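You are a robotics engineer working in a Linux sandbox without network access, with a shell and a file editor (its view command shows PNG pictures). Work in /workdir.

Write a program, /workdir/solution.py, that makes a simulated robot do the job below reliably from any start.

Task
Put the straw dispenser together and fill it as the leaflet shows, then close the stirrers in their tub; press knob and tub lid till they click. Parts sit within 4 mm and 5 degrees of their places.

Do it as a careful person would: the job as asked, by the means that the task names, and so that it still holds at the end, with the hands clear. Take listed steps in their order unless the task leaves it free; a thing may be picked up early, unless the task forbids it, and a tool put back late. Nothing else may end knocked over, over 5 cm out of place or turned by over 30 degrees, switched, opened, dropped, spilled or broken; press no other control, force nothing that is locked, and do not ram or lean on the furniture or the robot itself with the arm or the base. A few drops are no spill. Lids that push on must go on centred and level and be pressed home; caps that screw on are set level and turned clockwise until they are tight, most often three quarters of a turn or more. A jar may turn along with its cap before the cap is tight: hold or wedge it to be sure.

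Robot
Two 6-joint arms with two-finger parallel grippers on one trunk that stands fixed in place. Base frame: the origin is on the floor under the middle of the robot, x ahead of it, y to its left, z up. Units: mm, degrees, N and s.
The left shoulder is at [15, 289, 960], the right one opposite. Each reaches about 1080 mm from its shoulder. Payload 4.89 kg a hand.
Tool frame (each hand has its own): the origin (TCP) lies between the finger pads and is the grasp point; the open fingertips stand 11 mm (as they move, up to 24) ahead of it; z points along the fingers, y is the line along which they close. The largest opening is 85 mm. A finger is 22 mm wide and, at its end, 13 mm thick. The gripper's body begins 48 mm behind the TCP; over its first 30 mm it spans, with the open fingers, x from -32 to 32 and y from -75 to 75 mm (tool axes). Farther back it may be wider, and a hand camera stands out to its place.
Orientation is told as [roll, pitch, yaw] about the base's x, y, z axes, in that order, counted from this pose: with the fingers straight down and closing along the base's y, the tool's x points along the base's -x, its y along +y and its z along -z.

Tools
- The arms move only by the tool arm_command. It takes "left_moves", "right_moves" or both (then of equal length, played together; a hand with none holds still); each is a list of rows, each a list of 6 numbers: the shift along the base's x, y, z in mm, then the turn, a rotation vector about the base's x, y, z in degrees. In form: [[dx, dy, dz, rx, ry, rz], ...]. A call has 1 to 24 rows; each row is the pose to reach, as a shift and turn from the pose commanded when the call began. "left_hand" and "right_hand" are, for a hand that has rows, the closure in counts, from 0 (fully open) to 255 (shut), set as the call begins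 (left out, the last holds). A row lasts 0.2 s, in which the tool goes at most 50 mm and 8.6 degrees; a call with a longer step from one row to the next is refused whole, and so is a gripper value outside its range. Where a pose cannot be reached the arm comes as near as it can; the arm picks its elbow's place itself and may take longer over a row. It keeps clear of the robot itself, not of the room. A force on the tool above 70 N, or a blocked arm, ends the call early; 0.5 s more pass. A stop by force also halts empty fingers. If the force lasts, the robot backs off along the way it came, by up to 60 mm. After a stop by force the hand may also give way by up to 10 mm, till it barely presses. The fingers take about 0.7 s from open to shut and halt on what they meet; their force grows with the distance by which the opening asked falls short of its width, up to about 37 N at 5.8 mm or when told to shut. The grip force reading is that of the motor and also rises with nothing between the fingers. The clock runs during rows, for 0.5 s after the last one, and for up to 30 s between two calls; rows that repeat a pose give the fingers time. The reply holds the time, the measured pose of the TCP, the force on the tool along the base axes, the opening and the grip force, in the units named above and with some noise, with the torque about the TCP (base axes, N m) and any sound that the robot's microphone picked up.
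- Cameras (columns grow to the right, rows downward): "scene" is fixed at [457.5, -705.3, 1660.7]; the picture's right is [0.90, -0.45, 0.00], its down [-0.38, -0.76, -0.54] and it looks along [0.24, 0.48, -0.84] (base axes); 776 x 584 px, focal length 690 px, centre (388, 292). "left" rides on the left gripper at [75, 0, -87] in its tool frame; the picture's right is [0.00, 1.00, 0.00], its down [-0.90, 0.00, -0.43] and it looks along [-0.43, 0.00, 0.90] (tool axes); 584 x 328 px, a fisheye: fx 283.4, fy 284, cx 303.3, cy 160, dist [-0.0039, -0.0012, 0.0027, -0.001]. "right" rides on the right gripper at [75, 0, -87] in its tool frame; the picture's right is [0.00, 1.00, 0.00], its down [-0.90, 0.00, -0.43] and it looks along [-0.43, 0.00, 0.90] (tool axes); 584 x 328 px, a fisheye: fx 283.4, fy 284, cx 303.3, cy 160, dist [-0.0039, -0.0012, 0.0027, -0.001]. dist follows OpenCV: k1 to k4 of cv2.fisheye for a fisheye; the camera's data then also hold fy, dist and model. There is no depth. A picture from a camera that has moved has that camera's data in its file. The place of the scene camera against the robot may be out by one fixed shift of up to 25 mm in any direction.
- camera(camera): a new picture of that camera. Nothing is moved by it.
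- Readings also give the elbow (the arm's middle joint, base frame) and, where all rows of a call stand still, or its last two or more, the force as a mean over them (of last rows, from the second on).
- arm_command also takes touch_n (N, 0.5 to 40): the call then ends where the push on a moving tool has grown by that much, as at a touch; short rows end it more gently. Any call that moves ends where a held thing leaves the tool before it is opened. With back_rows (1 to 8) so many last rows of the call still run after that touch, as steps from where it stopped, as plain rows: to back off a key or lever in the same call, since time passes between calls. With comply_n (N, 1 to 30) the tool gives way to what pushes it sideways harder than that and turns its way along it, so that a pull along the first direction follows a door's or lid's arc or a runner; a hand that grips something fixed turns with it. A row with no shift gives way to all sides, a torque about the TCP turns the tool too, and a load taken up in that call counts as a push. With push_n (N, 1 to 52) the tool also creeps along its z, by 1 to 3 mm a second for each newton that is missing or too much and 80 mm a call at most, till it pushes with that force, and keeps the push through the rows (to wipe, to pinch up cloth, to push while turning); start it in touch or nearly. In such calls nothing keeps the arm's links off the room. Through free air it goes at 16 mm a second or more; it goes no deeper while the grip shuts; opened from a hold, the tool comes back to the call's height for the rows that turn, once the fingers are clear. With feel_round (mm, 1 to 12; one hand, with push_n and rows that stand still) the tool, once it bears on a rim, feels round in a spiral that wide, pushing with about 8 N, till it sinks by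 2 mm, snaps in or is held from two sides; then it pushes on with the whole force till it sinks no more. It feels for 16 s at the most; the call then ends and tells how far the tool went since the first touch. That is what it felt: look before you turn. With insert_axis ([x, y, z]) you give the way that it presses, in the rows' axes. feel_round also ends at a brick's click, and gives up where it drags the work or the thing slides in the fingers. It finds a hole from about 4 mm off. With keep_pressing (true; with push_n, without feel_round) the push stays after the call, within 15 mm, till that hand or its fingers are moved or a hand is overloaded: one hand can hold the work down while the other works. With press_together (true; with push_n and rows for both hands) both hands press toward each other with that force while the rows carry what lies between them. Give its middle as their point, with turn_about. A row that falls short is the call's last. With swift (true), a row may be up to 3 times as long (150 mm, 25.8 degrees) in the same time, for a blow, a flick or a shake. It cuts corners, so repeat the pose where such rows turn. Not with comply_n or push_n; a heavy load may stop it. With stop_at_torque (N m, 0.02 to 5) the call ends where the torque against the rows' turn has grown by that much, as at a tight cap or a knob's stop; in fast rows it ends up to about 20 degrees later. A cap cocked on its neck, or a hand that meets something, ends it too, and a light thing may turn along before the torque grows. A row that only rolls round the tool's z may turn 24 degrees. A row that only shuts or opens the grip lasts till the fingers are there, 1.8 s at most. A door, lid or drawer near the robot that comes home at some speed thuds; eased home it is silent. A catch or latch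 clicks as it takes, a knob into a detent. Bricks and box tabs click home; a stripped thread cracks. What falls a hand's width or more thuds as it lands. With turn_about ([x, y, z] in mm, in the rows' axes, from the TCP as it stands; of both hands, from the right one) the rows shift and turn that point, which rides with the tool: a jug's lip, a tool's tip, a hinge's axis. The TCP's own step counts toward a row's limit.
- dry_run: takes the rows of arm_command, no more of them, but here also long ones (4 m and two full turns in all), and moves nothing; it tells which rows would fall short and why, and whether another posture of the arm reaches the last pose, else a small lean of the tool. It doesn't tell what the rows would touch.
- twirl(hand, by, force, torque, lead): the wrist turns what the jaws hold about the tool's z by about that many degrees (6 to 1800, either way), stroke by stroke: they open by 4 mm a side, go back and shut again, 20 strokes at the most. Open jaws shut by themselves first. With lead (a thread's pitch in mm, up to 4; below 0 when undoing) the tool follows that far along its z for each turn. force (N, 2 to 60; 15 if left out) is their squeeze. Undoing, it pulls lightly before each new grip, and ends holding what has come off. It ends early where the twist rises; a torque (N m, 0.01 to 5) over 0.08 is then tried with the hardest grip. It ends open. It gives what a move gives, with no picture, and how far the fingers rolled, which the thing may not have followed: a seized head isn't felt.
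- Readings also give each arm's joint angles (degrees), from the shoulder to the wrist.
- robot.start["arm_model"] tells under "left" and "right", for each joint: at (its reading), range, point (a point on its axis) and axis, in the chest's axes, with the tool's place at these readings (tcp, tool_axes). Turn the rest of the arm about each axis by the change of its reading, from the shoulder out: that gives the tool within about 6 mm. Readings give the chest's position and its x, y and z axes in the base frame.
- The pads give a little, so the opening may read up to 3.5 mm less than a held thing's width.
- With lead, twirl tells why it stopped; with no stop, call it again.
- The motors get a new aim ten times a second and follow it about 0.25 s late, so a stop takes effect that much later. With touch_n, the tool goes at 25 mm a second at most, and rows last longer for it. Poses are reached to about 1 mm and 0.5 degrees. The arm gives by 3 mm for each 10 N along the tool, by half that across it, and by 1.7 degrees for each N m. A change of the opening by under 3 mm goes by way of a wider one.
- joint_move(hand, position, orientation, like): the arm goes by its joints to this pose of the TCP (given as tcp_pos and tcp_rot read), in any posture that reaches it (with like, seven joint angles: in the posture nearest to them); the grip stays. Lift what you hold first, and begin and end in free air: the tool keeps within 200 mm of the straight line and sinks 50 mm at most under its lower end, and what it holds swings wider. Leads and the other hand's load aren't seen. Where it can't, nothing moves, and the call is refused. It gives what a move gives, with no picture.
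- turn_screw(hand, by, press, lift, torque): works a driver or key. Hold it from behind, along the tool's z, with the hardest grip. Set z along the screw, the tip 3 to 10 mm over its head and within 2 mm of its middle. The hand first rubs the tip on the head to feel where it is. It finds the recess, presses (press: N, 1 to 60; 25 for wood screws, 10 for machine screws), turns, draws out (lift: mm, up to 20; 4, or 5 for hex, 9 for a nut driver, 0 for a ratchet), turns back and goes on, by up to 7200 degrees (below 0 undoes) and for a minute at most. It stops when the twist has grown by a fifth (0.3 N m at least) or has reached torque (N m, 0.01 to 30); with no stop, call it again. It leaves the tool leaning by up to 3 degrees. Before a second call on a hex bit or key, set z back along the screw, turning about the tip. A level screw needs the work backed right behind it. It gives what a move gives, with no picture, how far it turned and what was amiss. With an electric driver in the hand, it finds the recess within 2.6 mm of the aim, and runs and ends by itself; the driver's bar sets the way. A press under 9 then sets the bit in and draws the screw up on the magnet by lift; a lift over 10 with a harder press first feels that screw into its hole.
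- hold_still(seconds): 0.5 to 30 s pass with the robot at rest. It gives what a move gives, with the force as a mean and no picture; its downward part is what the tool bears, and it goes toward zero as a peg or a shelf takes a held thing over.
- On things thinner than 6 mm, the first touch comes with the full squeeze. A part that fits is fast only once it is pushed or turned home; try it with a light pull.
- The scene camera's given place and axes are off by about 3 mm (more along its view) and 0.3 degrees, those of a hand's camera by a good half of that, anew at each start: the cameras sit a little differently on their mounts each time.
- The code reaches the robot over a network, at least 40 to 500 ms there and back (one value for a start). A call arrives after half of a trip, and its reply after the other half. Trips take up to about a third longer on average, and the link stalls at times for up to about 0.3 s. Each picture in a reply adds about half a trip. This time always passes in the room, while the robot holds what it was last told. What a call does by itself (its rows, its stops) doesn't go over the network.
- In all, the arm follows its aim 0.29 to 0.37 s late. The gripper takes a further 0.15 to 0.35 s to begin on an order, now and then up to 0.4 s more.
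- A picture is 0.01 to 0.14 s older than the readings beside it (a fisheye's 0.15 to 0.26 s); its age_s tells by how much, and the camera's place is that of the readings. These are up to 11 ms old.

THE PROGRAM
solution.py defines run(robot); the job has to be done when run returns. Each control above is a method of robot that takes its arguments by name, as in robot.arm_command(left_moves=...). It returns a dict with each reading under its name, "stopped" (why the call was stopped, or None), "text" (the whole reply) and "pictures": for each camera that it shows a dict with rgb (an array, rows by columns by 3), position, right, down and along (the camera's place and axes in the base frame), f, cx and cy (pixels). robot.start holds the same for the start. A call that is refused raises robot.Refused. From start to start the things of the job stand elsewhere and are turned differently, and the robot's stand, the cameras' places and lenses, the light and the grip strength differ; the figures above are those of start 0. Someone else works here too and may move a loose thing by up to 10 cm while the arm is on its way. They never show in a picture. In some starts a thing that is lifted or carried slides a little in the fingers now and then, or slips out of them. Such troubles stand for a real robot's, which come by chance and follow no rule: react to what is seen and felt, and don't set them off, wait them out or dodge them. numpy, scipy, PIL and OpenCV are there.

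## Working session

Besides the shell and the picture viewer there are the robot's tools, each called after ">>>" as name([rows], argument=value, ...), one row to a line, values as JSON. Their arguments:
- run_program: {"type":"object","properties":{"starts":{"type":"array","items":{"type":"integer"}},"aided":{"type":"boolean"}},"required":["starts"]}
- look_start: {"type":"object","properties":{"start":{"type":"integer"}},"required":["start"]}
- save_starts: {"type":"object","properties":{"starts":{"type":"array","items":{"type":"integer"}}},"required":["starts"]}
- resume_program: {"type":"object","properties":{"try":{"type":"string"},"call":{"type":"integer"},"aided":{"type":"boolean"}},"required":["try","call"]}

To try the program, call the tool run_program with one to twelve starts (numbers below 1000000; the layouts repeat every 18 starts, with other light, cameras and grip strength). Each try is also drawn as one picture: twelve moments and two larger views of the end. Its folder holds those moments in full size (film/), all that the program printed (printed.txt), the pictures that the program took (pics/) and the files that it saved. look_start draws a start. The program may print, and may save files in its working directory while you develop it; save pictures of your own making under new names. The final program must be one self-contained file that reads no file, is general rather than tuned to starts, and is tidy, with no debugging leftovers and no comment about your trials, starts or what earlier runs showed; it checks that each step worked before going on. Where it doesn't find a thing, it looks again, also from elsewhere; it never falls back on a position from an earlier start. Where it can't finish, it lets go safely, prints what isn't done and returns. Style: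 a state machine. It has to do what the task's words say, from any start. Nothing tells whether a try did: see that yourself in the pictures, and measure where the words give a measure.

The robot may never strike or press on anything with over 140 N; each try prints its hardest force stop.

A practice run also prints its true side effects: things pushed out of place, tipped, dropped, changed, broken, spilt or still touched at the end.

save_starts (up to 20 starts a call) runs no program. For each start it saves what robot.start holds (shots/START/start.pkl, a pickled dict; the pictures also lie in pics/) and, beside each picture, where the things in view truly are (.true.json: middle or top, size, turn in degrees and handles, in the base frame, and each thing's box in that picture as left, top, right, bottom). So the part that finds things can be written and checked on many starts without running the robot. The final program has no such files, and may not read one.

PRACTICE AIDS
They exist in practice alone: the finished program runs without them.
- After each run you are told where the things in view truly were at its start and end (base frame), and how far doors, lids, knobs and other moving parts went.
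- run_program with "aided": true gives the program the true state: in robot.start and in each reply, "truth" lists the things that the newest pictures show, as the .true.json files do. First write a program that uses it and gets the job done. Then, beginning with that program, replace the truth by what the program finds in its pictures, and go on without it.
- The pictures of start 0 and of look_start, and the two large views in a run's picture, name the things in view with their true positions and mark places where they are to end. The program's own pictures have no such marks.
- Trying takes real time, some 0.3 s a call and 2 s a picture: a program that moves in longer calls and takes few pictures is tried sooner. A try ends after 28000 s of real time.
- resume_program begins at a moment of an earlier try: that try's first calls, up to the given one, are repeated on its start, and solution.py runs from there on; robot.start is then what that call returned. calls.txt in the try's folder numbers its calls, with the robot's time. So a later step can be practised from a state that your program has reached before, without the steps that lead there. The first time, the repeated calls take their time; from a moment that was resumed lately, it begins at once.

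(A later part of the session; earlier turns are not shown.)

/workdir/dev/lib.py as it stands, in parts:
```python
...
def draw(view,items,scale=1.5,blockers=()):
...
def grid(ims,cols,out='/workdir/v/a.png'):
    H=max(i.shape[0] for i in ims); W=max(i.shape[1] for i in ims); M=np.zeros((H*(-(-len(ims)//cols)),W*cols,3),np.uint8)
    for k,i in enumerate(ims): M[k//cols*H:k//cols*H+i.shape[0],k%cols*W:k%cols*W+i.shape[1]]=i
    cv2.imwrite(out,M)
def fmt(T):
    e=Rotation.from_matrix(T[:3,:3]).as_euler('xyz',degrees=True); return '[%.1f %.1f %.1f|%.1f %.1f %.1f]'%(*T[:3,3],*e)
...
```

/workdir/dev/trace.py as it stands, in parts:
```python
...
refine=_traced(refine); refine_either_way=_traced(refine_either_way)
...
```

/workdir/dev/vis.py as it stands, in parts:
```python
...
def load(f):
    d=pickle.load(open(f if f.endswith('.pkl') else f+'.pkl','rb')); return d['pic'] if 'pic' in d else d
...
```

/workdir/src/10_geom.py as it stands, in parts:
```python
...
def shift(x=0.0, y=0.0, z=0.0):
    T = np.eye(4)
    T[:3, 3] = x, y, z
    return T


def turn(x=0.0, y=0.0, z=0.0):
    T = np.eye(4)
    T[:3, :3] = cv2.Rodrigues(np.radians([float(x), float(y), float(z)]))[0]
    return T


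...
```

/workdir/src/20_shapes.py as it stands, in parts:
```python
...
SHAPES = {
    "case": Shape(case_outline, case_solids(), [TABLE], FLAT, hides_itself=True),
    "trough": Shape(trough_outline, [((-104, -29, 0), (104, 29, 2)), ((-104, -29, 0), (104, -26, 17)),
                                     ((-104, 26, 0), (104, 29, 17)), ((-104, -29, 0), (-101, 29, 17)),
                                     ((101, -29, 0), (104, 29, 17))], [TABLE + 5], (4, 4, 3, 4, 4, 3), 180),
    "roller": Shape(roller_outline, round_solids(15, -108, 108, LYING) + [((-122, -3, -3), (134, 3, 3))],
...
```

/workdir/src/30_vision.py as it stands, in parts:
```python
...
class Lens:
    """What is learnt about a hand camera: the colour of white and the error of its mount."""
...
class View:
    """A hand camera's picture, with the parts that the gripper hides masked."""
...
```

```bash
cd /workdir; cut -c1-230 runs/016_start19/trace.txt | sed -n '1,175p' | grep -v "^  [0-9]* pic [a-z]* $"
```

```text
== survey trough n0 t0 cpu1
    find board [814.4 -349.1 739.6|-0.0 -0.0 178.4]0.82 [825.5 320.1 740.6|-0.0 -0.0 6.7]0.53
    find case [841.2 11.9 740.3|0.0 -0.0 40.5]0.85 [738.4 215.7 740.0|-0.0 -0.0 -169.8]0.28
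    find leaflet [1025.0 -1.2 740.2|-0.0 0.0 -0.3]0.91 [1175.5 -20.7 740.0|-0.0 -0.0 -0.1]0.67
    find straw [821.3 -349.2 771.3|-0.0 0.6 88.1]0.95 [729.4 -346.8 769.8|0.0 -0.9 88.5]0.93 [760.2 -347.5 770.4|0.0 -0.6 88.5]0.93 [790.8 -348.6 770.8|-0.0 0.1 88.3]0.92
    find roller [865.8 -345.0 764.8|-0.0 -0.6 88.5]0.70 [999.7 -365.6 753.8|0.0 1.3 -102.6]0.56
    find knob [684.7 -345.5 763.2|-0.0 -0.3 -92.8]0.75 [730.6 -431.6 752.8|-0.1 3.0 176.7]0.38
    find trough [985.8 -362.8 746.1|8.7 1.4 75.4]0.97 [770.8 -537.4 731.8|11.7 -0.3 0.1]0.35
    find cover [929.1 332.2 749.8|-1.8 -0.5 97.0]0.92 [710.4 312.1 743.1|-0.9 -1.7 97.0]0.38
    find tub [741.6 414.2 750.3|0.7 -0.7 -0.0]0.93 [862.8 245.8 748.4|-0.9 -1.2 0.0]0.49
    find bundle [729.5 308.9 749.1|0.0 0.1 0.0]0.94 [780.4 449.1 749.4|-0.1 -0.0 0.0]0.23
    find lid [702.8 192.2 747.4|0.8 -0.2 -0.0]0.99
    find window [839.4 321.6 749.7|0.1 0.1 96.6]0.87 [878.0 456.3 747.1|-0.0 0.0 -0.9]0.15
== arrange trough n22 t32 cpu56
== choose case n22 t32 cpu73
  25 pic right  T-lying [-45.3  -2.   61.7] yaw -0 tilt 0
  27 pic right  T-lying [-45.3  -2.   61.7] yaw -0 tilt 0
  29 pic right  T-lying [-45.3  -2.   61.7] yaw -0 tilt 0
    refine@gauge case x3 d[-2.6 -0.3 0.4|-0.0 0.0 -0.2] share 0.84 merit 587
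    find case [839.3 9.9 740.6|-0.0 0.0 40.3]0.84
    refine@gauge case x3 d[-0.1 0.2 0.0|0.0 -0.0 0.1] share 0.79 merit 517
    plan right 24 [-19.0 53.8 110.8|0.0 -0.0 0.0] 0
== choose case n29 t76 cpu76
    plan right 24 [-19.0 53.8 110.8|0.0 -0.0 0.0] 0
== locate case n29 t76 cpu76
  31 pic right  T-lying [-42.5  -1.9  61.2] yaw -0 tilt 0
  33 pic right  T-lying [-42.5  -1.9  61.2] yaw -0 tilt 0
    refine_either_way@locate case x2 d[0.4 0.0 -0.3|-0.0 0.0 0.1] share 0.77 merit 349
    find case [839.4 10.3 740.1|-0.0 0.0 40.5]0.85
    plan right 24 [-19.0 53.8 110.8|0.0 -0.0 0.0] 0
== pick case n33 t85 cpu78
  34 t91 r16 [-18.3 54.0 156.4|-0.2 -0.0 -0.2] F[ 0.2  0.4 -0.9] M[ 1  2 -1] o25.6 g0.0
  35 pic right  T-lying [-43.   -1.9  61.4] yaw -0 tilt 0
    refine@pick case x1 d[0.1 0.2 -0.0|-0.0 -0.0 -0.1] share 0.77 merit 75
    refine@pick case x3 d[0.0 0.0 -0.1|-0.0 0.0 -0.0] share 0.76 merit 415
  36 t93 r3 [-19.6 53.4 155.7|-0.2 -0.0 -0.2] F[-0.5 -0.3  0.5] M[3 0 0] o25.6 g0.0
  37 t94 r3 [-19.0 54.5 154.4|0.5 0.1 0.3] F[-0.2  0.8 -1.2] M[-3  0  4] o25.6 g0.1
  38 t96 r3 [-18.8 54.2 156.0|-0.2 -0.0 -0.2] F[ 0.8 -0.8 -0.5] M[ 0  1 -1] o25.6 g0.0
  39 t99 r12T [-18.4 53.5 111.0|-0.2 -0.0 -0.2] F[-1.   0.7 -0.2] M[-1 -2  2] o25.6 g0.0
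  40 t101 r3 [-18.7 54.3 111.0|-0.0 -0.0 -0.2] F[-0.   2.  -0.1] M[ 6 -8  1] o4.3 g41.0
  41 t103 r4 [839.1 10.9 758.2|0.4 0.2 40.3] F[  0.   -0.1 -14.3] M[35 24 -2] o4.3 g41.4
== carry case n41 t103 cpu79
  42 t109 r24 [779.1 -63.3 757.8|-0.3 -0.1 -49.1] F[  0.6   1.1 -13.5] M[ 28 -38  -2] o4.3 g41.1
  43 t113 r14 [760.4 -57.4 757.9|0.0 0.0 -91.3] F[ -1.2   0.4 -14.1] M[ -2 -43  -1] o4.3 g40.9
== insert case n43 t113 cpu79
  44 t115 r7T [760.5 -56.9 740.8|-0.2 0.0 -91.8] F[ 2.9  0.5 -4.8] M[ 1 -7 -6] o4.3 g41.2
== release case n44 t115 cpu79
  45 t118 r3 [760.4 -56.8 741.4|-0.5 0.0 -91.7] F[-0.1 -0.7  0. ] M[0 1 1] o19.9 g0.1
  46 t120 r7 [-18.4 51.3 151.9|0.5 0.1 0.0] F[0.1 0.3 0.8] M[1 3 4] o19.9 g0.0
== check case n46 t120 cpu79
  47 t124 r15 [-90.0 14.6 200.4|0.1 -0.7 90.0] F[ 0.3 -0.2 -0. ] M[2 3 3] o85.6 g0.1
  48 pic right  T-case [-42.8  -1.2  60.6] yaw -0 tilt 0
  49 t127 r7 [40.7 14.6 200.0|0.1 -0.7 90.0] F[ 0.4 -0.4 -0.1] M[-5  1 -2] o85.6 g0.0
  50 pic right  T-case [-42.8  -1.2  60.6] yaw -0 tilt 0
  51 t131 r15 [-44.6 -0.6 200.0|-0.4 0.0 -179.9] F[-0.2  0.1  0. ] M[1 1 0] o85.6 g0.0
  52 pic right  T-case [-42.8  -1.2  60.6] yaw -0 tilt 0
    refine@gauge case x3 d[-0.4 -0.6 -0.5|0.2 -0.0 0.1] share 0.77 merit 484
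    find case [760.4 -56.3 740.3|0.1 0.0 -91.6]0.77
    refine@gauge case x3 d[0.0 0.2 -0.2|0.1 -0.0 -0.0] share 0.69 merit 380
== choose trough n52 t131 cpu82
    plan right 104 [-19.3 -27.5 30.5|0.0 30.0 0.0] 0
== locate trough n52 t131 cpu82
  54 pic right  T-lying [-0.1  0.1  8.9] yaw -0 tilt 7
  56 pic right  T-lying [-0.1  0.1  8.9] yaw -0 tilt 7
    refine_either_way@locate trough x2 d[0.7 0.4 0.4|-1.1 0.5 -0.3] share 0.94 merit 109
    find trough [985.7 -362.1 746.5|7.4 2.0 75.2]0.95
    plan right 89 [65.1 -27.5 31.2|0.0 -15.0 180.0] 0
== pick trough n56 t140 cpu83
  57 t144 r15 [367.5 200.3 87.0|7.7 -13.0 164.7] F[ 0.  -1.1 -0.2] M[ 1 -3  0] o23.9 g0.2
  58 pic right  T-lying [-0.9 -0.4  8.5] yaw -0 tilt 7
    refine@pick trough x1 d[-0.6 -0.0 0.9|0.5 -0.4 -0.3] share 0.60 merit 17
    refine@pick trough x3 d[-0.3 0.1 -0.1|0.0 -0.2 -0.2] share 0.83 merit 119
  59 t146 r3 [367.3 200.3 87.0|7.5 -12.5 164.8] F[-0.5  0.3  0.4] M[ 2 -1 -1] o23.9 g0.0
  60 t147 r3 [366.4 200.3 87.0|7.7 -13.0 164.7] F[-0.3  0.3  0.4] M[2 2 1] o23.9 g0.0
  61 t148 r3 [366.2 200.1 87.2|7.5 -12.6 164.8] F[-0.9 -0.  -0.9] M[1 3 4] o23.9 g0.0
  62 t151 r12T [356.0 196.7 43.3|7.5 -12.6 164.8] F[0.9 0.4 0. ] M[2 3 2] o23.9 g0.1
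  63 t153 r3 [356.0 196.7 43.4|7.4 -12.6 164.8] F[ 0.1  0.5 -0.2] M[-1  0  2] o2.3 g38.6
  64 pic right  T-inhand [1.2 0.4 8.7] yaw 180 tilt 7
    refine@pick trough x1 d[-0.5 0.1 -0.4|-0.1 0.3 -0.2] share 0.62 merit 8
  65 t155 r6 [298.7 233.7 40.9|-7.3 -2.4 -13.3] F[ 0.1  0.4 -1.7] M[-3 -2  0] o2.3 g38.5
== carry trough n65 t155 cpu83
  66 t160 r19 [-0.8 -29.1 138.5|5.2 0.2 -0.0] F[ 1.1  0.2 -0.2] M[-1 -3  0] o2.3 g38.9
== align trough n66 t160 cpu84
  67 pic right  T-inhand [1.3 0.3 8.7] yaw 180 tilt 5
    refine@track trough x1 d[0.9 -0.1 0.8|0.2 -0.1 -0.4] share 0.59 merit 7
    refine@track trough x1 d[-0.9 -1.1 -0.3|0.0 0.9 0.1] share 0.88 merit 15
    refine@align case x1 d[0.1 -0.0 -0.1|0.0 -0.0 -0.2] share 0.76 merit 93
    find case [760.7 -56.3 740.0|0.0 -0.0 -91.9]0.82
  68 t162 r3 [0.2 -27.4 138.7|5.3 0.0 0.3] F[ 0.5  0.7 -1.3] M[-6 -8 -1] o2.3 g38.9
  69 t163 r3 [-0.1 -28.4 138.3|4.7 -0.1 -0.2] F[ 1.  -1.1  0.8] M[-1 -3  0] o2.3 g39.0
  70 t165 r3 [0.8 -27.8 138.3|5.2 -0.1 -0.2] F[ 0.9  0.  -0.7] M[-5 -7 -1] o2.3 g39.1
  71 t166 r3 [-0.2 -28.3 139.1|5.2 -0.1 -0.2] F[ 0.5  0.7 -0.8] M[-4 -3  0] o2.3 g38.8
  72 t167 r3 [-0.5 -28.1 138.0|4.7 -0.2 0.3] F[-0.1 -0.4 -0.9] M[-7 -4  3] o2.3 g38.4
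== insert trough n72 t167 cpu85
  73 t173 r24T [0.3 -27.6 21.1|4.9 0.2 -0.1] F[-1.   0.1 -0.9] M[ 0 -3 -1] o2.3 g39.1
  74 t174 r5T [0.2 -27.2 9.2|5.0 0.2 -0.2] F[0.2 0.4 0.4] M[ 1  0 -1] o2.3 g38.7 stopped in row 5 (right hand): the force on the tool changed by as much as was asked; the commanded pose now lies on the row's line, as far along as 
== release trough n74 t174 cpu85
  75 t176 r3 [0.2 -27.2 9.2|5.0 0.2 -0.2] F[ 0.1 -0.1 -0.5] M[ 0  2 -4] o14.8 g0.0
  76 t178 r9T [65.7 -66.5 39.0|-5.1 -14.2 -179.0] F[-0.4  0.7 -0.2] M[ 0 -4  0] o15.3 g0.6
  77 t180 r2 [65.7 -62.5 39.1|-5.1 -14.2 -179.0] F[-0.3  0.1 -0.5] M[ 1 -2 -2] o14.9 g0.1
  78 t182 r7 [76.7 -66.9 82.5|-5.1 -14.2 -179.1] F[ 0.3  0.1 -0.2] M[ 2 -4 -2] o14.9 g0.1
== check trough n78 t182 cpu85
  79 pic right  T-case [  0.5 -30.   15.2] yaw 180 tilt 0
    refine@check case x1 d[-0.1 0.2 -0.0|0.0 0.0 -0.3] share 0.72 merit 69
    refine@check trough x1 d[0.7 -1.9 0.3|0.2 -0.5 0.6] share 0.68 merit 21
== choose roller n79 t182 cpu85
    plan right 73 [28.0 -2.5 17.5|-8.0 0.0 180.0] 22
== locate roller n79 t182 cpu85
  81 pic right  T-lying [-6.   0.7  1.3] yaw -90 tilt 90
  83 pic right  T-lying [-6.   0.7  1.3] yaw -90 tilt 90
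    refine_either_way@locate roller x2 d[0.5 0.6 2.1|-0.0 -0.5 -179.9] share 0.81 merit 130
    find roller [865.2 -344.6 766.8|0.0 0.1 -91.4]0.86
    plan right 69 [28.0 -4.6 17.1|-15.0 0.0 180.0] 20
== pick roller n83 t189 cpu88
  84 t196 r16 [312.5 98.2 87.4|-15.1 -0.1 -179.4] F[-0.3 -0.2  0.2] M[1 3 3] o39.6 g0.0
  85 pic right  T-lying [ 6.5 -0.1 -0.8] yaw 89 tilt 90
    refine@pick roller x1 d[-0.1 -0.4 -0.4|-0.0 0.0 -0.1] share 0.69 merit 38
    refine@pick roller x3 d[-0.1 -0.1 -0.1|-0.0 -0.0 0.0] share 0.78 merit 168
  86 t197 r3 [312.2 97.1 86.1|-15.0 -0.1 -179.4] F[0.2 0.1 0.5] M[-2 -3 -3] o39.6 g0.0
  87 t198 r3 [313.4 98.1 86.4|-15.5 -0.2 -179.9] F[ 0.7 -0.3 -0. ] M[-1  3 -5] o39.6 g0.0
  88 t200 r3 [313.4 97.3 87.2|-15.0 -0.1 -179.4] F[0.1 0.5 0. ] M[ 1 -3  1] o39.6 g0.0
  89 t201 r3 [312.1 98.0 87.0|-15.6 0.2 -179.8] F[-0.2  1.  -1.2] M[ 0 -3 -1] o39.6 g0.1
  90 t202 r3 [313.3 97.6 85.9|-15.0 -0.2 -179.8] F[0.6 0.4 0.2] M[ 0 -1 -3] o39.6 g0.1
  91 t205 r11T [312.4 109.2 43.9|-15.0 -0.2 -179.3] F[-0.5  0.1 -0.2] M[-1  4 -2] o39.6 g0.1
  92 t207 r3 [312.4 109.5 44.2|-15.2 0.3 -179.4] F[1.1 1.9 1.3] M[ 5  1 -3] o30.1 g43.8
  93 pic right  T-inhand [ 6.5 -0.1 -0.6] yaw 89 tilt 90
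    refine@pick roller x1 d[-0.4 -0.4 -1.0|-0.1 -0.0 -0.1] share 0.66 merit 19
  94 t210 r6 [285.1 114.1 61.3|0.1 -0.3 0.7] F[ 0.2 -0.4 -0.9] M[ 2 -1 -1] o30.1 g44.3
== carry roller n94 t210 cpu89
  95 t214 r16 [-0.3 0.3 145.8|-0.3 -0.2 0.1] F[ 0.3 -0.7 -0.4] M[-2 -1  1] o30.1 g43.9
== align roller n95 t214 cpu89
  96 pic right  T-inhand [ 6.8  0.4 -0.5] yaw 91 tilt 90
    refine@track roller x1 d[-0.4 -0.7 -1.9|-0.1 0.3 0.0] share 0.70 merit 22
    refine@track roller x1 d[0.0 0.2 -6.6|0.1 -12.3 -1.7] share 0.43 merit 4
    refine@align case x1 d[0.1 -0.1 -0.0|0.0 -0.0 0.0] share 0.65 merit 33
    find case [716.4 -46.7 740.0|0.0 -0.0 -91.5]0.26
  97 t216 r3 [0.2 0.3 146.0|0.1 0.1 0.1] F[ 0.9 -0.2 -0.7] M[-1  0  1] o30.1 g44.0
  98 t217 r3 [0.4 -0.9 145.5|0.1 0.1 0.1] F[-0.4 -0.6 -0.3] M[-3 -4  0] o30.1 g43.7
  99 t219 r3 [-0.8 0.1 145.2|0.2 -0.4 0.1] F[-0.9 -0.2 -0.7] M[ 1 -2  1] o30.1 g44.0
  100 t220 r3 [0.4 0.5 145.3|0.1 0.1 -0.4] F[ 0.  -0.4 -1.6] M[-1 -3  4] o30.1 g43.9
  101 t221 r3 [0.4 -0.7 145.8|-0.4 0.0 0.1] F[ 0.2 -0.6 -0.6] M[ 1 -1 -2] o30.1 g43.7
== insert roller n101 t221 cpu90
  102 t225 r19T [1.7 1.0 98.5|0.2 -1.2 2.5] F[-0.7  1.5 -1.7] M[ 1 -2 27] o30.4 g43.4 stopped in row 13 (right hand): the force on the tool changed by as much as was asked; the commanded pose now lies on the row's line, as far alo
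!! TROUBLE it caught 34.6 mm short of its seat
== recover roller n102 t225 cpu90
  103 t227 r8 [0.3 -2.0 145.7|-0.9 -0.4 0.6] F[ 0.6 -4.5 -0.2] M[-20  -7  58] o30.4 g43.7
== carry roller n103 t227 cpu90
  104 t228 r3 [0.5 -1.1 146.4|-0.1 0.2 0.3] F[ 0.2 -3.1  0.1] M[-13   2  39] o30.4 g43.5
== align roller n104 t228 cpu90
  105 pic right  T-inhand [ 8.   0.9 -2. ] yaw -10 tilt 79
    refine@track roller x1 d[1.4 0.2 -0.3|0.0 0.1 0.1] share 0.35 merit -2
    refine@track roller x1 d[3.1 2.3 -16.0|0.0 -10.6 -1.4] share 0.73 merit 36
    refine@align case x1 d[-0.0 0.0 0.0|-0.0 -0.0 0.1] share 0.55 merit 19
    find case [749.5 -51.2 740.0|-0.0 -0.0 -87.3]0.34
  106 t231 r4 [0.6 1.7 145.4|-0.1 -0.2 -1.0] F[ 0.2  0.2 -0.3] M[-2 -2  2] o30.0 g43.2
  107 t232 r3 [0.7 -0.0 144.8|-0.1 -0.3 0.0] F[ 0.1 -0.4 -0.9] M[ 2 -5  3] o30.0 g43.5
  108 t233 r3 [0.6 0.0 145.6|0.3 0.3 0.0] F[ 0.1 -0.9 -0.3] M[ 1 -5 -2] o30.0 g44.0
  109 t234 r3 [0.6 -0.1 145.3|-0.2 0.2 0.0] F[ 0.2 -0.1 -0.7] M[ 0  0 -4] o30.0 g43.9
  110 t236 r3 [0.8 0.3 146.0|-0.1 -0.4 0.0] F[ 0.7 -0.2 -0.4] M[ 0 -2  2] o30.0 g44.1
== insert roller n110 t236 cpu91
  111 t240 r19T [0.8 -0.1 72.4|-0.3 -0.7 2.7] F[0.6 1.8 0.3] M[-12  -9  36] o31.0 g43.7 stopped in row 18 (right hand): the force on the tool changed by as much as was asked; the commanded pose now lies on the row's line, as far a
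!! TROUBLE it caught 8.4 mm short of its seat
== recover roller n111 t240 cpu91
  112 t243 r12 [0.6 0.1 146.2|-0.0 -0.4 -0.7] F[ 0.  -0.1 -0.9] M[-5 -3 -1] o30.2 g43.7
== carry roller n112 t243 cpu91
```

```bash
cd /workdir; cut -c1-150 runs/016_start31/trace.txt | grep -v "^  [0-9]* pic [a-z]* $" | grep -v " [rl]3 " | sed -n '/== align trough/,/== align trough/p;/== locate roller/,/== carry knob/p;/== insert knob/,/== check knob/p;/== locate window/,+42p' | head -130
```

```text
== align trough n46 t126 cpu66
  47 pic right  T-inhand [ 1.1 -0.4  4.8] yaw 180 tilt 6
    refine@track trough x1 d[0.1 -0.1 1.2|0.3 0.2 0.5] share 0.66 merit 12
    refine@track trough x1 d[-7.4 -1.3 -2.9|-0.1 3.5 -0.3] share 0.83 merit 20
    refine@align case x1 d[0.1 0.6 0.0|-0.0 0.0 0.1] share 0.78 merit 58
    find case [621.1 -108.6 740.0|-0.0 0.0 -53.7]0.85
== insert trough n52 t135 cpu68
  53 t141 r24T [-0.7 -27.8 34.6|4.7 -0.3 0.3] F[-1.9 -0.5 -1.2] M[-2  7  6] o3.3 g32.0 stopped in row 24 (right hand): the force on the tool changed b
!! TROUBLE it caught 24.1 mm short of its seat
== recover trough n53 t141 cpu68
  54 t145 r15 [0.5 -29.8 138.2|5.0 0.1 0.0] F[-0.5  0.6 -0.6] M[-7  1 -1] o2.8 g31.9
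== carry trough n54 t145 cpu68
== align trough n55 t146 cpu68
== locate roller n68 t172 cpu70
  70 pic right  T-lying [ 5.1 -1.6  4.9] yaw 90 tilt 90
  72 pic right  T-lying [ 5.1 -1.6  4.9] yaw 90 tilt 90
    refine_either_way@locate roller x2 d[-0.5 -1.3 5.8|0.0 -0.4 -0.1] share 0.87 merit 149
    find roller [676.3 -389.3 767.0|-0.0 0.2 -90.0]0.91
    plan right 71 [-28.0 -4.6 17.1|15.0 0.0 -0.0] 20
== pick roller n72 t180 cpu72
  73 t187 r16 [226.1 -117.2 86.7|14.9 0.3 -36.3] F[ 0.1  0.4 -0.2] M[-1  1 -2] o39.1 g0.1
  74 pic right  T-lying [ 5.7 -0.3 -0.9] yaw 90 tilt 90
    refine@pick roller x1 d[0.4 -0.4 -0.4|0.0 0.0 0.1] share 0.76 merit 48
    refine@pick roller x3 d[0.3 -0.1 -0.0|0.0 0.2 0.1] share 0.83 merit 189
  76 t192 r12T [234.0 -108.6 42.8|14.9 0.3 -36.3] F[-1.   0.4 -0. ] M[1 1 0] o39.1 g0.1
  78 pic right  T-inhand [ 5.3 -0.2 -0.9] yaw 90 tilt 90
    refine@pick roller x1 d[-0.3 0.5 -1.3|0.0 0.6 0.2] share 0.93 merit 37
  79 t197 r6 [259.4 -121.0 60.9|-0.1 0.3 -36.3] F[-0.2 -0.3 -0.4] M[4 1 1] o29.7 g36.7
== carry roller n79 t197 cpu73
  80 t202 r15 [0.1 -0.5 144.6|0.1 0.1 0.1] F[-1.  -0.4 -1.7] M[0 8 2] o29.7 g36.9
== align roller n80 t202 cpu73
  81 pic right  T-inhand [ 5.4  0.2 -0.8] yaw 88 tilt 90
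    refine@track roller x1 d[-0.2 -0.7 -1.4|-0.1 0.0 -0.2] share 0.86 merit 34
    refine@track roller x1 d[-2.0 -0.4 -2.1|-0.1 0.2 -0.1] share 0.88 merit 35
    refine@align case x1 d[-0.1 -0.4 -0.1|0.0 -0.0 -0.2] share 0.90 merit 62
    find case [617.3 -110.5 740.0|0.0 -0.0 120.3]0.35
== insert roller n86 t211 cpu74
  87 t215 r19T [0.3 -0.2 65.6|0.2 -0.2 0.0] F[ 0.1  0.6 -0.4] M[-1  8  0] o29.7 g37.3
== release roller n87 t215 cpu74
  89 t220 r7 [-27.4 -15.8 127.6|15.0 -0.4 0.2] F[0.5 0.7 0.8] M[ 0 -1  0] o34.7 g0.1
== check roller n89 t220 cpu74
  90 pic right  T-case [ 5.6  0.  42.8] yaw -90 tilt 90
    refine@check case x1 d[-0.3 0.3 -0.1|0.0 -0.0 -0.1] share 0.71 merit 65
    refine@check roller x1 d[-0.0 0.2 -0.4|0.0 0.1 0.2] share 0.57 merit 27
== choose knob n90 t220 cpu74
    plan right 35 [7.1 0.0 19.4|0.0 12.0 0.0] 0
== locate knob n90 t220 cpu74
  92 pic right  T-lying [-0.6 -1.4  2.8] yaw 90 tilt 90
  94 pic right  T-lying [-0.6 -1.4  2.8] yaw 90 tilt 90
    refine_either_way@locate knob x2 d[-1.1 -1.2 1.7|0.0 -0.4 -0.1] share 0.87 merit 82
    find knob [493.6 -394.7 765.4|-0.0 0.2 -90.0]0.95
    plan right 31 [7.1 0.0 19.4|0.0 12.0 0.0] 0
== pick knob n94 t227 cpu76
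  95 t233 r16 [170.1 -280.0 86.0|-0.1 12.8 -35.7] F[-0.1 -0.1  0.4] M[-1  1  0] o44.0 g0.0
  96 pic right  T-lying [ 0.5 -0.2  1.1] yaw 90 tilt 90
    refine@pick knob x1 d[0.6 -0.6 0.1|0.0 -0.1 -0.6] share 0.95 merit 56
    refine@pick knob x3 d[0.2 -0.6 1.6|0.0 -0.9 -0.4] share 0.91 merit 138
  102 t245 r12T [161.7 -273.9 43.7|-0.4 12.3 -36.6] F[0.3 0.3 0.3] M[-3  0 -1] o44.0 g0.2
  104 pic right  T-inhand [ 0.3  0.  -0.6] yaw 90 tilt 90
    refine@pick knob x1 d[0.3 -0.3 -0.2|-0.0 -0.3 0.1] share 0.88 merit 25
  105 t250 r6 [156.2 -270.1 60.5|-0.4 0.3 -36.5] F[0.1 0.5 0.1] M[-5 -4  0] o29.0 g37.0
== carry knob n105 t250 cpu77
== insert knob n112 t264 cpu78
  113 t267 r8T [131.4 0.2 45.0|-0.0 0.1 -0.1] F[ 2.5  0.2 -0.1] M[-1  2  1] o29.0 g37.1 heard: snap stopped in row 8 (right hand): the force on the to
== release knob n113 t267 cpu78
  115 t271 r7 [147.5 0.5 108.2|-0.0 12.1 -0.3] F[ 0.5 -0.3  0.2] M[-1 -1 -1] o38.5 g0.0
== check knob n115 t271 cpu78
== locate window n123 t289 cpu83
  125 pic left  T-lying [-1.   0.6 43.4] yaw -180 tilt 0
  127 pic left  T-lying [-1.   0.6 43.4] yaw -180 tilt 0
    refine_either_way@locate window x2 d[-1.3 -0.1 0.7|-0.2 -0.2 0.1] share 0.98 merit 166
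    find window [640.6 254.7 747.4|-0.2 -0.2 90.0]0.99
    plan left 17 [-25.0 0.0 93.9|0.0 -0.0 0.0] 0
== pick window n127 t299 cpu85
  128 t304 l15 [-301.2 245.7 145.9|0.5 -0.1 -36.1] F[-0.2  0.3  0.6] M[-1  4 -1] o25.9 g0.1
  129 pic left  T-lying [ 0.4  0.6 42.7] yaw -180 tilt 0
    refine@pick window x1 d[-0.4 -1.5 0.0|0.0 -0.0 0.0] share 0.95 merit 75
    refine@pick window x3 d[-0.9 -0.3 2.0|0.4 0.3 0.2] share 0.77 merit 157
  135 t316 l11T [-300.7 246.2 104.1|0.6 0.4 -36.1] F[ 0.3 -0.3 -0.2] M[ 1 -2  4] o25.9 g0.0
  137 pic left  T-inhand [ 0.4  0.3 40.7] yaw -0 tilt 0
    refine@pick window x1 d[0.5 -1.1 0.0|-0.1 0.0 -0.2] share 0.93 merit 26
  138 t321 l6 [-280.2 232.3 42.5|0.6 0.4 -36.1] F[ 1.  -0.3 -0.2] M[4 3 2] o5.8 g36.2
== carry window n138 t321 cpu85
  139 t325 l18 [1.4 -19.6 132.9|-0.0 0.1 -0.1] F[-0.   1.   0.3] M[ 0  0 -2] o5.8 g35.9
== align window n139 t325 cpu85
  140 pic left  T-inhand [-2.7  0.  35.7] yaw -0 tilt 4
    refine@track window x1 d[-1.0 -1.3 -0.1|-0.1 0.0 -0.1] share 0.90 merit 25
    refine@track window x1 d[-3.4 -1.2 -2.6|-0.1 1.8 -0.1] share 0.91 merit 25
    refine@align case x1 d[1.6 -0.0 -0.1|0.0 0.0 -0.1] share 0.76 merit 67
    find case [620.9 -110.4 740.0|0.0 0.0 122.7]0.36
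== insert window n145 t335 cpu87
  146 t337 l22T [0.5 -17.9 122.1|-0.2 -0.1 -0.1] F[-0.7  0.  -0.2] M[ 0 -1  1] o5.8 g35.5 stopped in row 5 (left hand): the force on the tool changed 
!! TROUBLE it caught 81.5 mm short of its seat
== recover window n146 t337 cpu87
  147 t339 l4 [-0.8 -16.9 133.2|0.2 -0.1 -0.1] F[ 0.  -0.8 -0.4] M[1 0 3] o5.8 g35.6
== carry window n147 t339 cpu87
== align window n148 t340 cpu87
  149 pic left  T-inhand [-3.7  1.6 33.9] yaw -0 tilt 7
    refine@track window x1 d[-0.2 0.2 -0.1|0.0 0.0 0.0] share 0.88 merit 22
    refine@track window x1 d[2.7 0.2 -1.1|0.0 0.4 0.0] share 0.93 merit 23
    refine@align case x1 d[0.2 0.1 -0.0|0.0 0.0 -0.0] share 0.79 merit 73
    find case [626.1 -116.4 740.0|0.0 -0.0 126.6]0.52
== insert window n154 t350 cpu89
  155 t352 l22T [1.1 -17.7 117.5|-0.2 -0.2 0.1] F[-0.2  0.1 -0.8] M[ 2 -3 -1] o5.8 g35.7 stopped in row 6 (left hand): the force on the tool changed b
!! TROUBLE it caught 76.9 mm short of its seat
== recover window n155 t352 cpu89
  156 t354 l4 [1.0 -17.6 132.6|-0.2 0.1 0.5] F[ 0.5  0.6 -1.3] M[-1 -1  1] o5.8 g36.4
== carry window n156 t354 cpu89
== align window n157 t356 cpu89
  158 pic left  T-inhand [-5.4  0.9 33.7] yaw -0 tilt 11
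```

```bash
cd /workdir; cat > dev/e7.py <<'E'
def run(robot):
    def go(d,n=3):
        r=robot.arm_command(right_moves=[d]*n); return r
    c=np.zeros(6); r=go([0]*6); p0=np.r_[r['right_tcp_pos'],r['right_tcp_rot']]
    f=open('o.txt','w')
    for k,steps in ((0,[.2]*7+[-.2]*7+[3,-.3,.3,.3]),(5,[.1]*7+[-.1]*7+[2,-.2,.2]),(2,[-10,-10,-10,0,0,10]),(1,[.3]*4+[-.3]*4)):
        for s in steps:
            d=np.zeros(6); d[k]=s; c+=d; r=go(d.tolist())
            print(k,s,'cmd',c.round(2),'err',(np.r_[r['right_tcp_pos'],r['right_tcp_rot']]-p0-c).round(2),r['right_tcp_pos'],file=f)
    f.close()
E
cat src/10_geom.py dev/e7.py > solution.py
```

```text
(no output)
```

>>> run_program(starts=[19], aided=true)

```text
start 19: the program ran to its end; ended at 64 s after 50 calls; force stops 0; side effects: none; picture: runs/017_start19/film.png
truly, at the start (base frame, mm): dispenser case middle [808.0, -19.0, 802.0], turned 40.0 degrees; jumbo straw middle [823.0, -350.0, 767.0], turned 178.0 degrees; jumbo straw middle [792.0, -349.0, 767.0], turned 178.0 degrees; jumbo straw middle [761.0, -348.0, 767.0], turned 178.0 degrees; jumbo straw middle [730.0, -347.0, 767.0], turned 178.0 degrees; straw trough middle [987.0, -363.0, 755.0], turned 75.0 degrees; grooved roller middle [865.0, -351.0, 766.0], turned -2.0 degrees; dispenser window middle [839.0, 319.0, 790.0], turned -83.0 degrees; dispenser cover middle [928.0, 330.0, 771.0], turned -83.0 degrees; slim stirrer tub middle [740.0, 412.0, 807.0], turned 20.0 degrees; stirrer bundle middle [729.0, 307.0, 805.0], turned -83.0 degrees; roller knob middle [683.0, -346.0, 765.0], turned -2.0 degrees; slim tub lid middle [702.0, 190.0, 754.0], turned -178.0 degrees; tub parts board middle [824.0, 318.0,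 755.0], turned -83.0 degrees; straw parts board middle [814.0, -350.0, 753.0], turned -92.0 degrees; scrap tray middle [885.0, 560.0, 755.0], turned -90.0 degrees
truly, at the end (base frame, mm): dispenser case middle [808.0, -19.0, 802.0], turned 40.0 degrees; jumbo straw middle [823.0, -350.0, 767.0], turned 178.0 degrees; jumbo straw middle [792.0, -349.0, 767.0], turned 178.0 degrees; jumbo straw middle [761.0, -348.0, 767.0], turned 178.0 degrees; jumbo straw middle [730.0, -347.0, 767.0], turned 178.0 degrees; straw trough middle [987.0, -363.0, 755.0], turned 75.0 degrees; grooved roller middle [865.0, -351.0, 766.0], turned -2.0 degrees; dispenser window middle [839.0, 319.0, 790.0], turned -83.0 degrees; dispenser cover middle [928.0, 330.0, 771.0], turned -83.0 degrees; slim stirrer tub middle [740.0, 412.0, 807.0], turned 20.0 degrees; stirrer bundle middle [729.0, 307.0, 805.0], turned -83.0 degrees; roller knob middle [683.0, -346.0, 765.0], turned -2.0 degrees; slim tub lid middle [702.0, 190.0, 754.0], turned -178.0 degrees; tub parts board middle [824.0, 318.0, 755.0], turned -83.0 degrees; straw parts board middle [814.0, -350.0, 753.0], turned -92.0 degrees; scrap tray middle [885.0, 560.0, 755.0], turned -90.0 degrees
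```

```bash
cd /workdir; cat runs/017_start19/o.txt | tr -s ' '
```

```text
0 0.2 cmd [0.2 0. 0. 0. 0. 0. ] err [-0.2 0. 0. 0. 0. 0. ] [558.0, -289.8, 1036.4]
0 0.2 cmd [0.4 0. 0. 0. 0. 0. ] err [-0.4 0. 0. 0. 0. 0. ] [558.0, -289.8, 1036.4]
0 0.2 cmd [0.6 0. 0. 0. 0. 0. ] err [-0.6 0. 0. 0. 0. 0. ] [558.0, -289.8, 1036.4]
0 0.2 cmd [0.8 0. 0. 0. 0. 0. ] err [0.2 0.4 0. 0. 0. 0. ] [559.0, -289.4, 1036.4]
0 0.2 cmd [1. 0. 0. 0. 0. 0.] err [0. 0.3 0. 0. 0. 0. ] [559.0, -289.5, 1036.4]
0 0.2 cmd [1.2 0. 0. 0. 0. 0. ] err [-0.2 0.3 0. 0. 0. 0. ] [559.0, -289.5, 1036.4]
0 0.2 cmd [1.4 0. 0. 0. 0. 0. ] err [-0.4 0.3 0. 0. 0. 0. ] [559.0, -289.5, 1036.4]
0 -0.2 cmd [1.2 0. 0. 0. 0. 0. ] err [-0.2 0.3 0. 0. 0. 0. ] [559.0, -289.5, 1036.4]
0 -0.2 cmd [1. 0. 0. 0. 0. 0.] err [0. 0.3 0. 0. 0. 0. ] [559.0, -289.5, 1036.4]
0 -0.2 cmd [0.8 0. 0. 0. 0. 0. ] err [0.2 0.3 0. 0. 0. 0. ] [559.0, -289.5, 1036.4]
0 -0.2 cmd [0.6 0. 0. 0. 0. 0. ] err [0.4 0.3 0. 0. 0. 0. ] [559.0, -289.5, 1036.4]
0 -0.2 cmd [0.4 0. 0. 0. 0. 0. ] err [-0.1 0.1 0. 0. 0. 0. ] [558.3, -289.7, 1036.4]
0 -0.2 cmd [0.2 0. 0. 0. 0. 0. ] err [0.1 0.1 0. 0. 0. 0. ] [558.3, -289.7, 1036.4]
0 -0.2 cmd [0. 0. 0. 0. 0. 0.] err [0.3 0.1 0. 0. 0. 0. ] [558.3, -289.7, 1036.4]
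0 3 cmd [3. 0. 0. 0. 0. 0.] err [0. 0.6 0.2 0. 0. 0. ] [561.0, -289.2, 1036.6]
0 -0.3 cmd [2.7 0. 0. 0. 0. 0. ] err [0.3 0.5 0.3 0. 0. 0. ] [561.0, -289.3, 1036.7]
0 0.3 cmd [3. 0. 0. 0. 0. 0.] err [0. 0.6 0.3 0. 0. 0. ] [561.0, -289.2, 1036.7]
0 0.3 cmd [3.3 0. 0. 0. 0. 0. ] err [-0.3 0.6 0.3 0. 0. 0. ] [561.0, -289.2, 1036.7]
5 0.1 cmd [3.3 0. 0. 0. 0. 0.1] err [-0.3 0.5 0.3 0. 0. -0.1] [561.0, -289.3, 1036.7]
5 0.1 cmd [3.3 0. 0. 0. 0. 0.2] err [-0.3 0.5 0.3 0. 0. -0.2] [561.0, -289.3, 1036.7]
5 0.1 cmd [3.3 0. 0. 0. 0. 0.3] err [-0.3 0.5 0.3 0. 0. -0.3] [561.0, -289.3, 1036.7]
5 0.1 cmd [3.3 0. 0. 0. 0. 0.4] err [-0.3 0.6 0.3 0. 0. 0.1] [561.0, -289.2, 1036.7]
5 0.1 cmd [3.3 0. 0. 0. 0. 0.5] err [-0.3 0.6 0.3 0. 0. 0. ] [561.0, -289.2, 1036.7]
5 0.1 cmd [3.3 0. 0. 0. 0. 0.6] err [-0.3 0.5 0.3 0. 0. -0.1] [561.0, -289.3, 1036.7]
5 0.1 cmd [3.3 0. 0. 0. 0. 0.7] err [-0.3 0.5 0.3 0. 0. -0.2] [561.0, -289.3, 1036.7]
5 -0.1 cmd [3.3 0. 0. 0. 0. 0.6] err [-0.3 0.5 0.3 0. 0. -0.1] [561.0, -289.3, 1036.7]
5 -0.1 cmd [3.3 0. 0. 0. 0. 0.5] err [-0.3 0.5 0.3 0. 0. 0. ] [561.0, -289.3, 1036.7]
5 -0.1 cmd [3.3 0. 0. 0. 0. 0.4] err [-0.3 0.6 0.3 0. 0. 0.1] [561.0, -289.2, 1036.7]
5 -0.1 cmd [3.3 0. 0. 0. 0. 0.3] err [-0.3 0.6 0.3 0. 0. 0.2] [561.0, -289.2, 1036.7]
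5 -0.1 cmd [3.3 0. 0. 0. 0. 0.2] err [-0.3 0.6 0.3 0. 0. 0.3] [561.0, -289.2, 1036.7]
5 -0.1 cmd [3.3 0. 0. 0. 0. 0.1] err [-0.3 0.5 0.3 0. 0. -0.1] [561.0, -289.3, 1036.7]
5 -0.1 cmd [3.3 0. 0. 0. 0. 0. ] err [-0.3 0.5 0.3 0. 0. -0. ] [561.0, -289.3, 1036.7]
5 2 cmd [3.3 0. 0. 0. 0. 2. ] err [-0.3 0.5 0.3 0. 0. 0. ] [561.0, -289.3, 1036.7]
5 -0.2 cmd [3.3 0. 0. 0. 0. 1.8] err [-0.3 0.5 0.3 0. 0. 0.2] [561.0, -289.3, 1036.7]
5 0.2 cmd [3.3 0. 0. 0. 0. 2. ] err [-0.3 0.5 0.3 0. 0. 0. ] [561.0, -289.3, 1036.7]
2 -10 cmd [ 3.3 0. -10. 0. 0. 2. ] err [-0.1 0.3 0.4 0. 0. 0. ] [561.2, -289.5, 1026.8]
2 -10 cmd [ 3.3 0. -20. 0. 0. 2. ] err [0.1 0.2 0.1 0. 0. 0. ] [561.4, -289.6, 1016.5]
2 -10 cmd [ 3.3 0. -30. 0. 0. 2. ] err [-0.4 0.3 -0. 0. 0. 0. ] [560.9, -289.5, 1006.4]
2 0 cmd [ 3.3 0. -30. 0. 0. 2. ] err [-0.4 0.3 0.1 0. 0. 0. ] [560.9, -289.5, 1006.5]
2 0 cmd [ 3.3 0. -30. 0. 0. 2. ] err [-0.5 0.3 0.1 0. 0. 0. ] [560.8, -289.5, 1006.5]
2 10 cmd [ 3.3 0. -20. 0. 0. 2. ] err [-0.3 0.4 -0.9 0. 0. 0. ] [561.0, -289.4, 1015.5]
1 0.3 cmd [ 3.3 0.3 -20. 0. 0. 2. ] err [-0.3 0.1 -0.9 0. 0. 0. ] [561.0, -289.4, 1015.5]
1 0.3 cmd [ 3.3 0.6 -20. 0. 0. 2. ] err [-0.5 -0.4 0.1 0. 0. 0. ] [560.8, -289.6, 1016.5]
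1 0.3 cmd [ 3.3 0.9 -20. 0. 0. 2. ] err [-0.6 0.3 0.4 0. 0. 0. ] [560.7, -288.6, 1016.8]
1 0.3 cmd [ 3.3 1.2 -20. 0. 0. 2. ] err [-0.6 -0. 0.4 0. 0. 0. ] [560.7, -288.6, 1016.8]
1 -0.3 cmd [ 3.3 0.9 -20. 0. 0. 2. ] err [-0.6 0.3 0.4 0. 0. 0. ] [560.7, -288.6, 1016.8]
1 -0.3 cmd [ 3.3 0.6 -20. 0. 0. 2. ] err [ 0.6 -0.2 0.2 0. 0. 0. ] [561.9, -289.4, 1016.6]
1 -0.3 cmd [ 3.3 0.3 -20. 0. 0. 2. ] err [0.6 0.1 0.2 0. 0. 0. ] [561.9, -289.4, 1016.6]
1 -0.3 cmd [ 3.3 -0. -20. 0. 0. 2. ] err [-0.5 0.3 -0.6 0. 0. 0. ] [560.8, -289.5, 1015.8]
```

```bash
cd /workdir; grep -m2 "stopped in" runs/016_start31/trace.txt | cut -c100-400; grep -h -m1 -o "stopped in row.*" runs/013_start15/printed.txt; cat >> dev/lib.py <<'E'
from PIL import Image
_S={}
def shot(run,n,lens=None):
    if run not in _S: _S[run]=pickle.load(open(f'/workdir/runs/{run}/shots.pkl','rb'))
    D=_S[run][n]; pic=dict(D['pic']); k=n-min(0,0)
    f=glob.glob(f'/workdir/runs/{run}/pics/{n:03d}_{D["side"]}.png')[0]
    pic['rgb']=np.array(Image.open(f).convert('RGB'))
    if lens is None: lens=Lens(); lens.mount=D['mount']; lens.white=D['white']
    return View(pic,lens,D['tool'],round(D['opening'])),D
E
python3 - <<'E'
exec(open('/workdir/dev/lib.py').read())
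ims=[]
for n in (81,83):
    v,D=shot('016_start19',n); R=SHAPES['roller']; T=shift(865.2,-345,766.8)@turn(z=-91.4)
    for U in (T,T@turn(z=180)):
        f=refine(R,U,[v],R.play); print(fmt(f.pose),f.share,f.merit); ims.append(draw(v,[(R,f.pose)],2.5)[250:620,250:1200])
grid(ims,2)
E
```

```text
ow 24 (right hand): the force on the tool changed by as much as was asked; the commanded pose now lies on the row's line, as far along as the tool got
 (right hand): the force on the tool changed by as much as was asked; the commanded pose now lies on the row's line, as far along as the tool got
stopped in row 9 (left hand): the force on the tool changed by as much as was asked; the commanded pose now lies on the row's line, as far along as the tool got"]Traceback (most recent call last):
  File "<stdin>", line 4, in <module>
  File "<string>", line 44, in shot
IndexError: list index out of range
```

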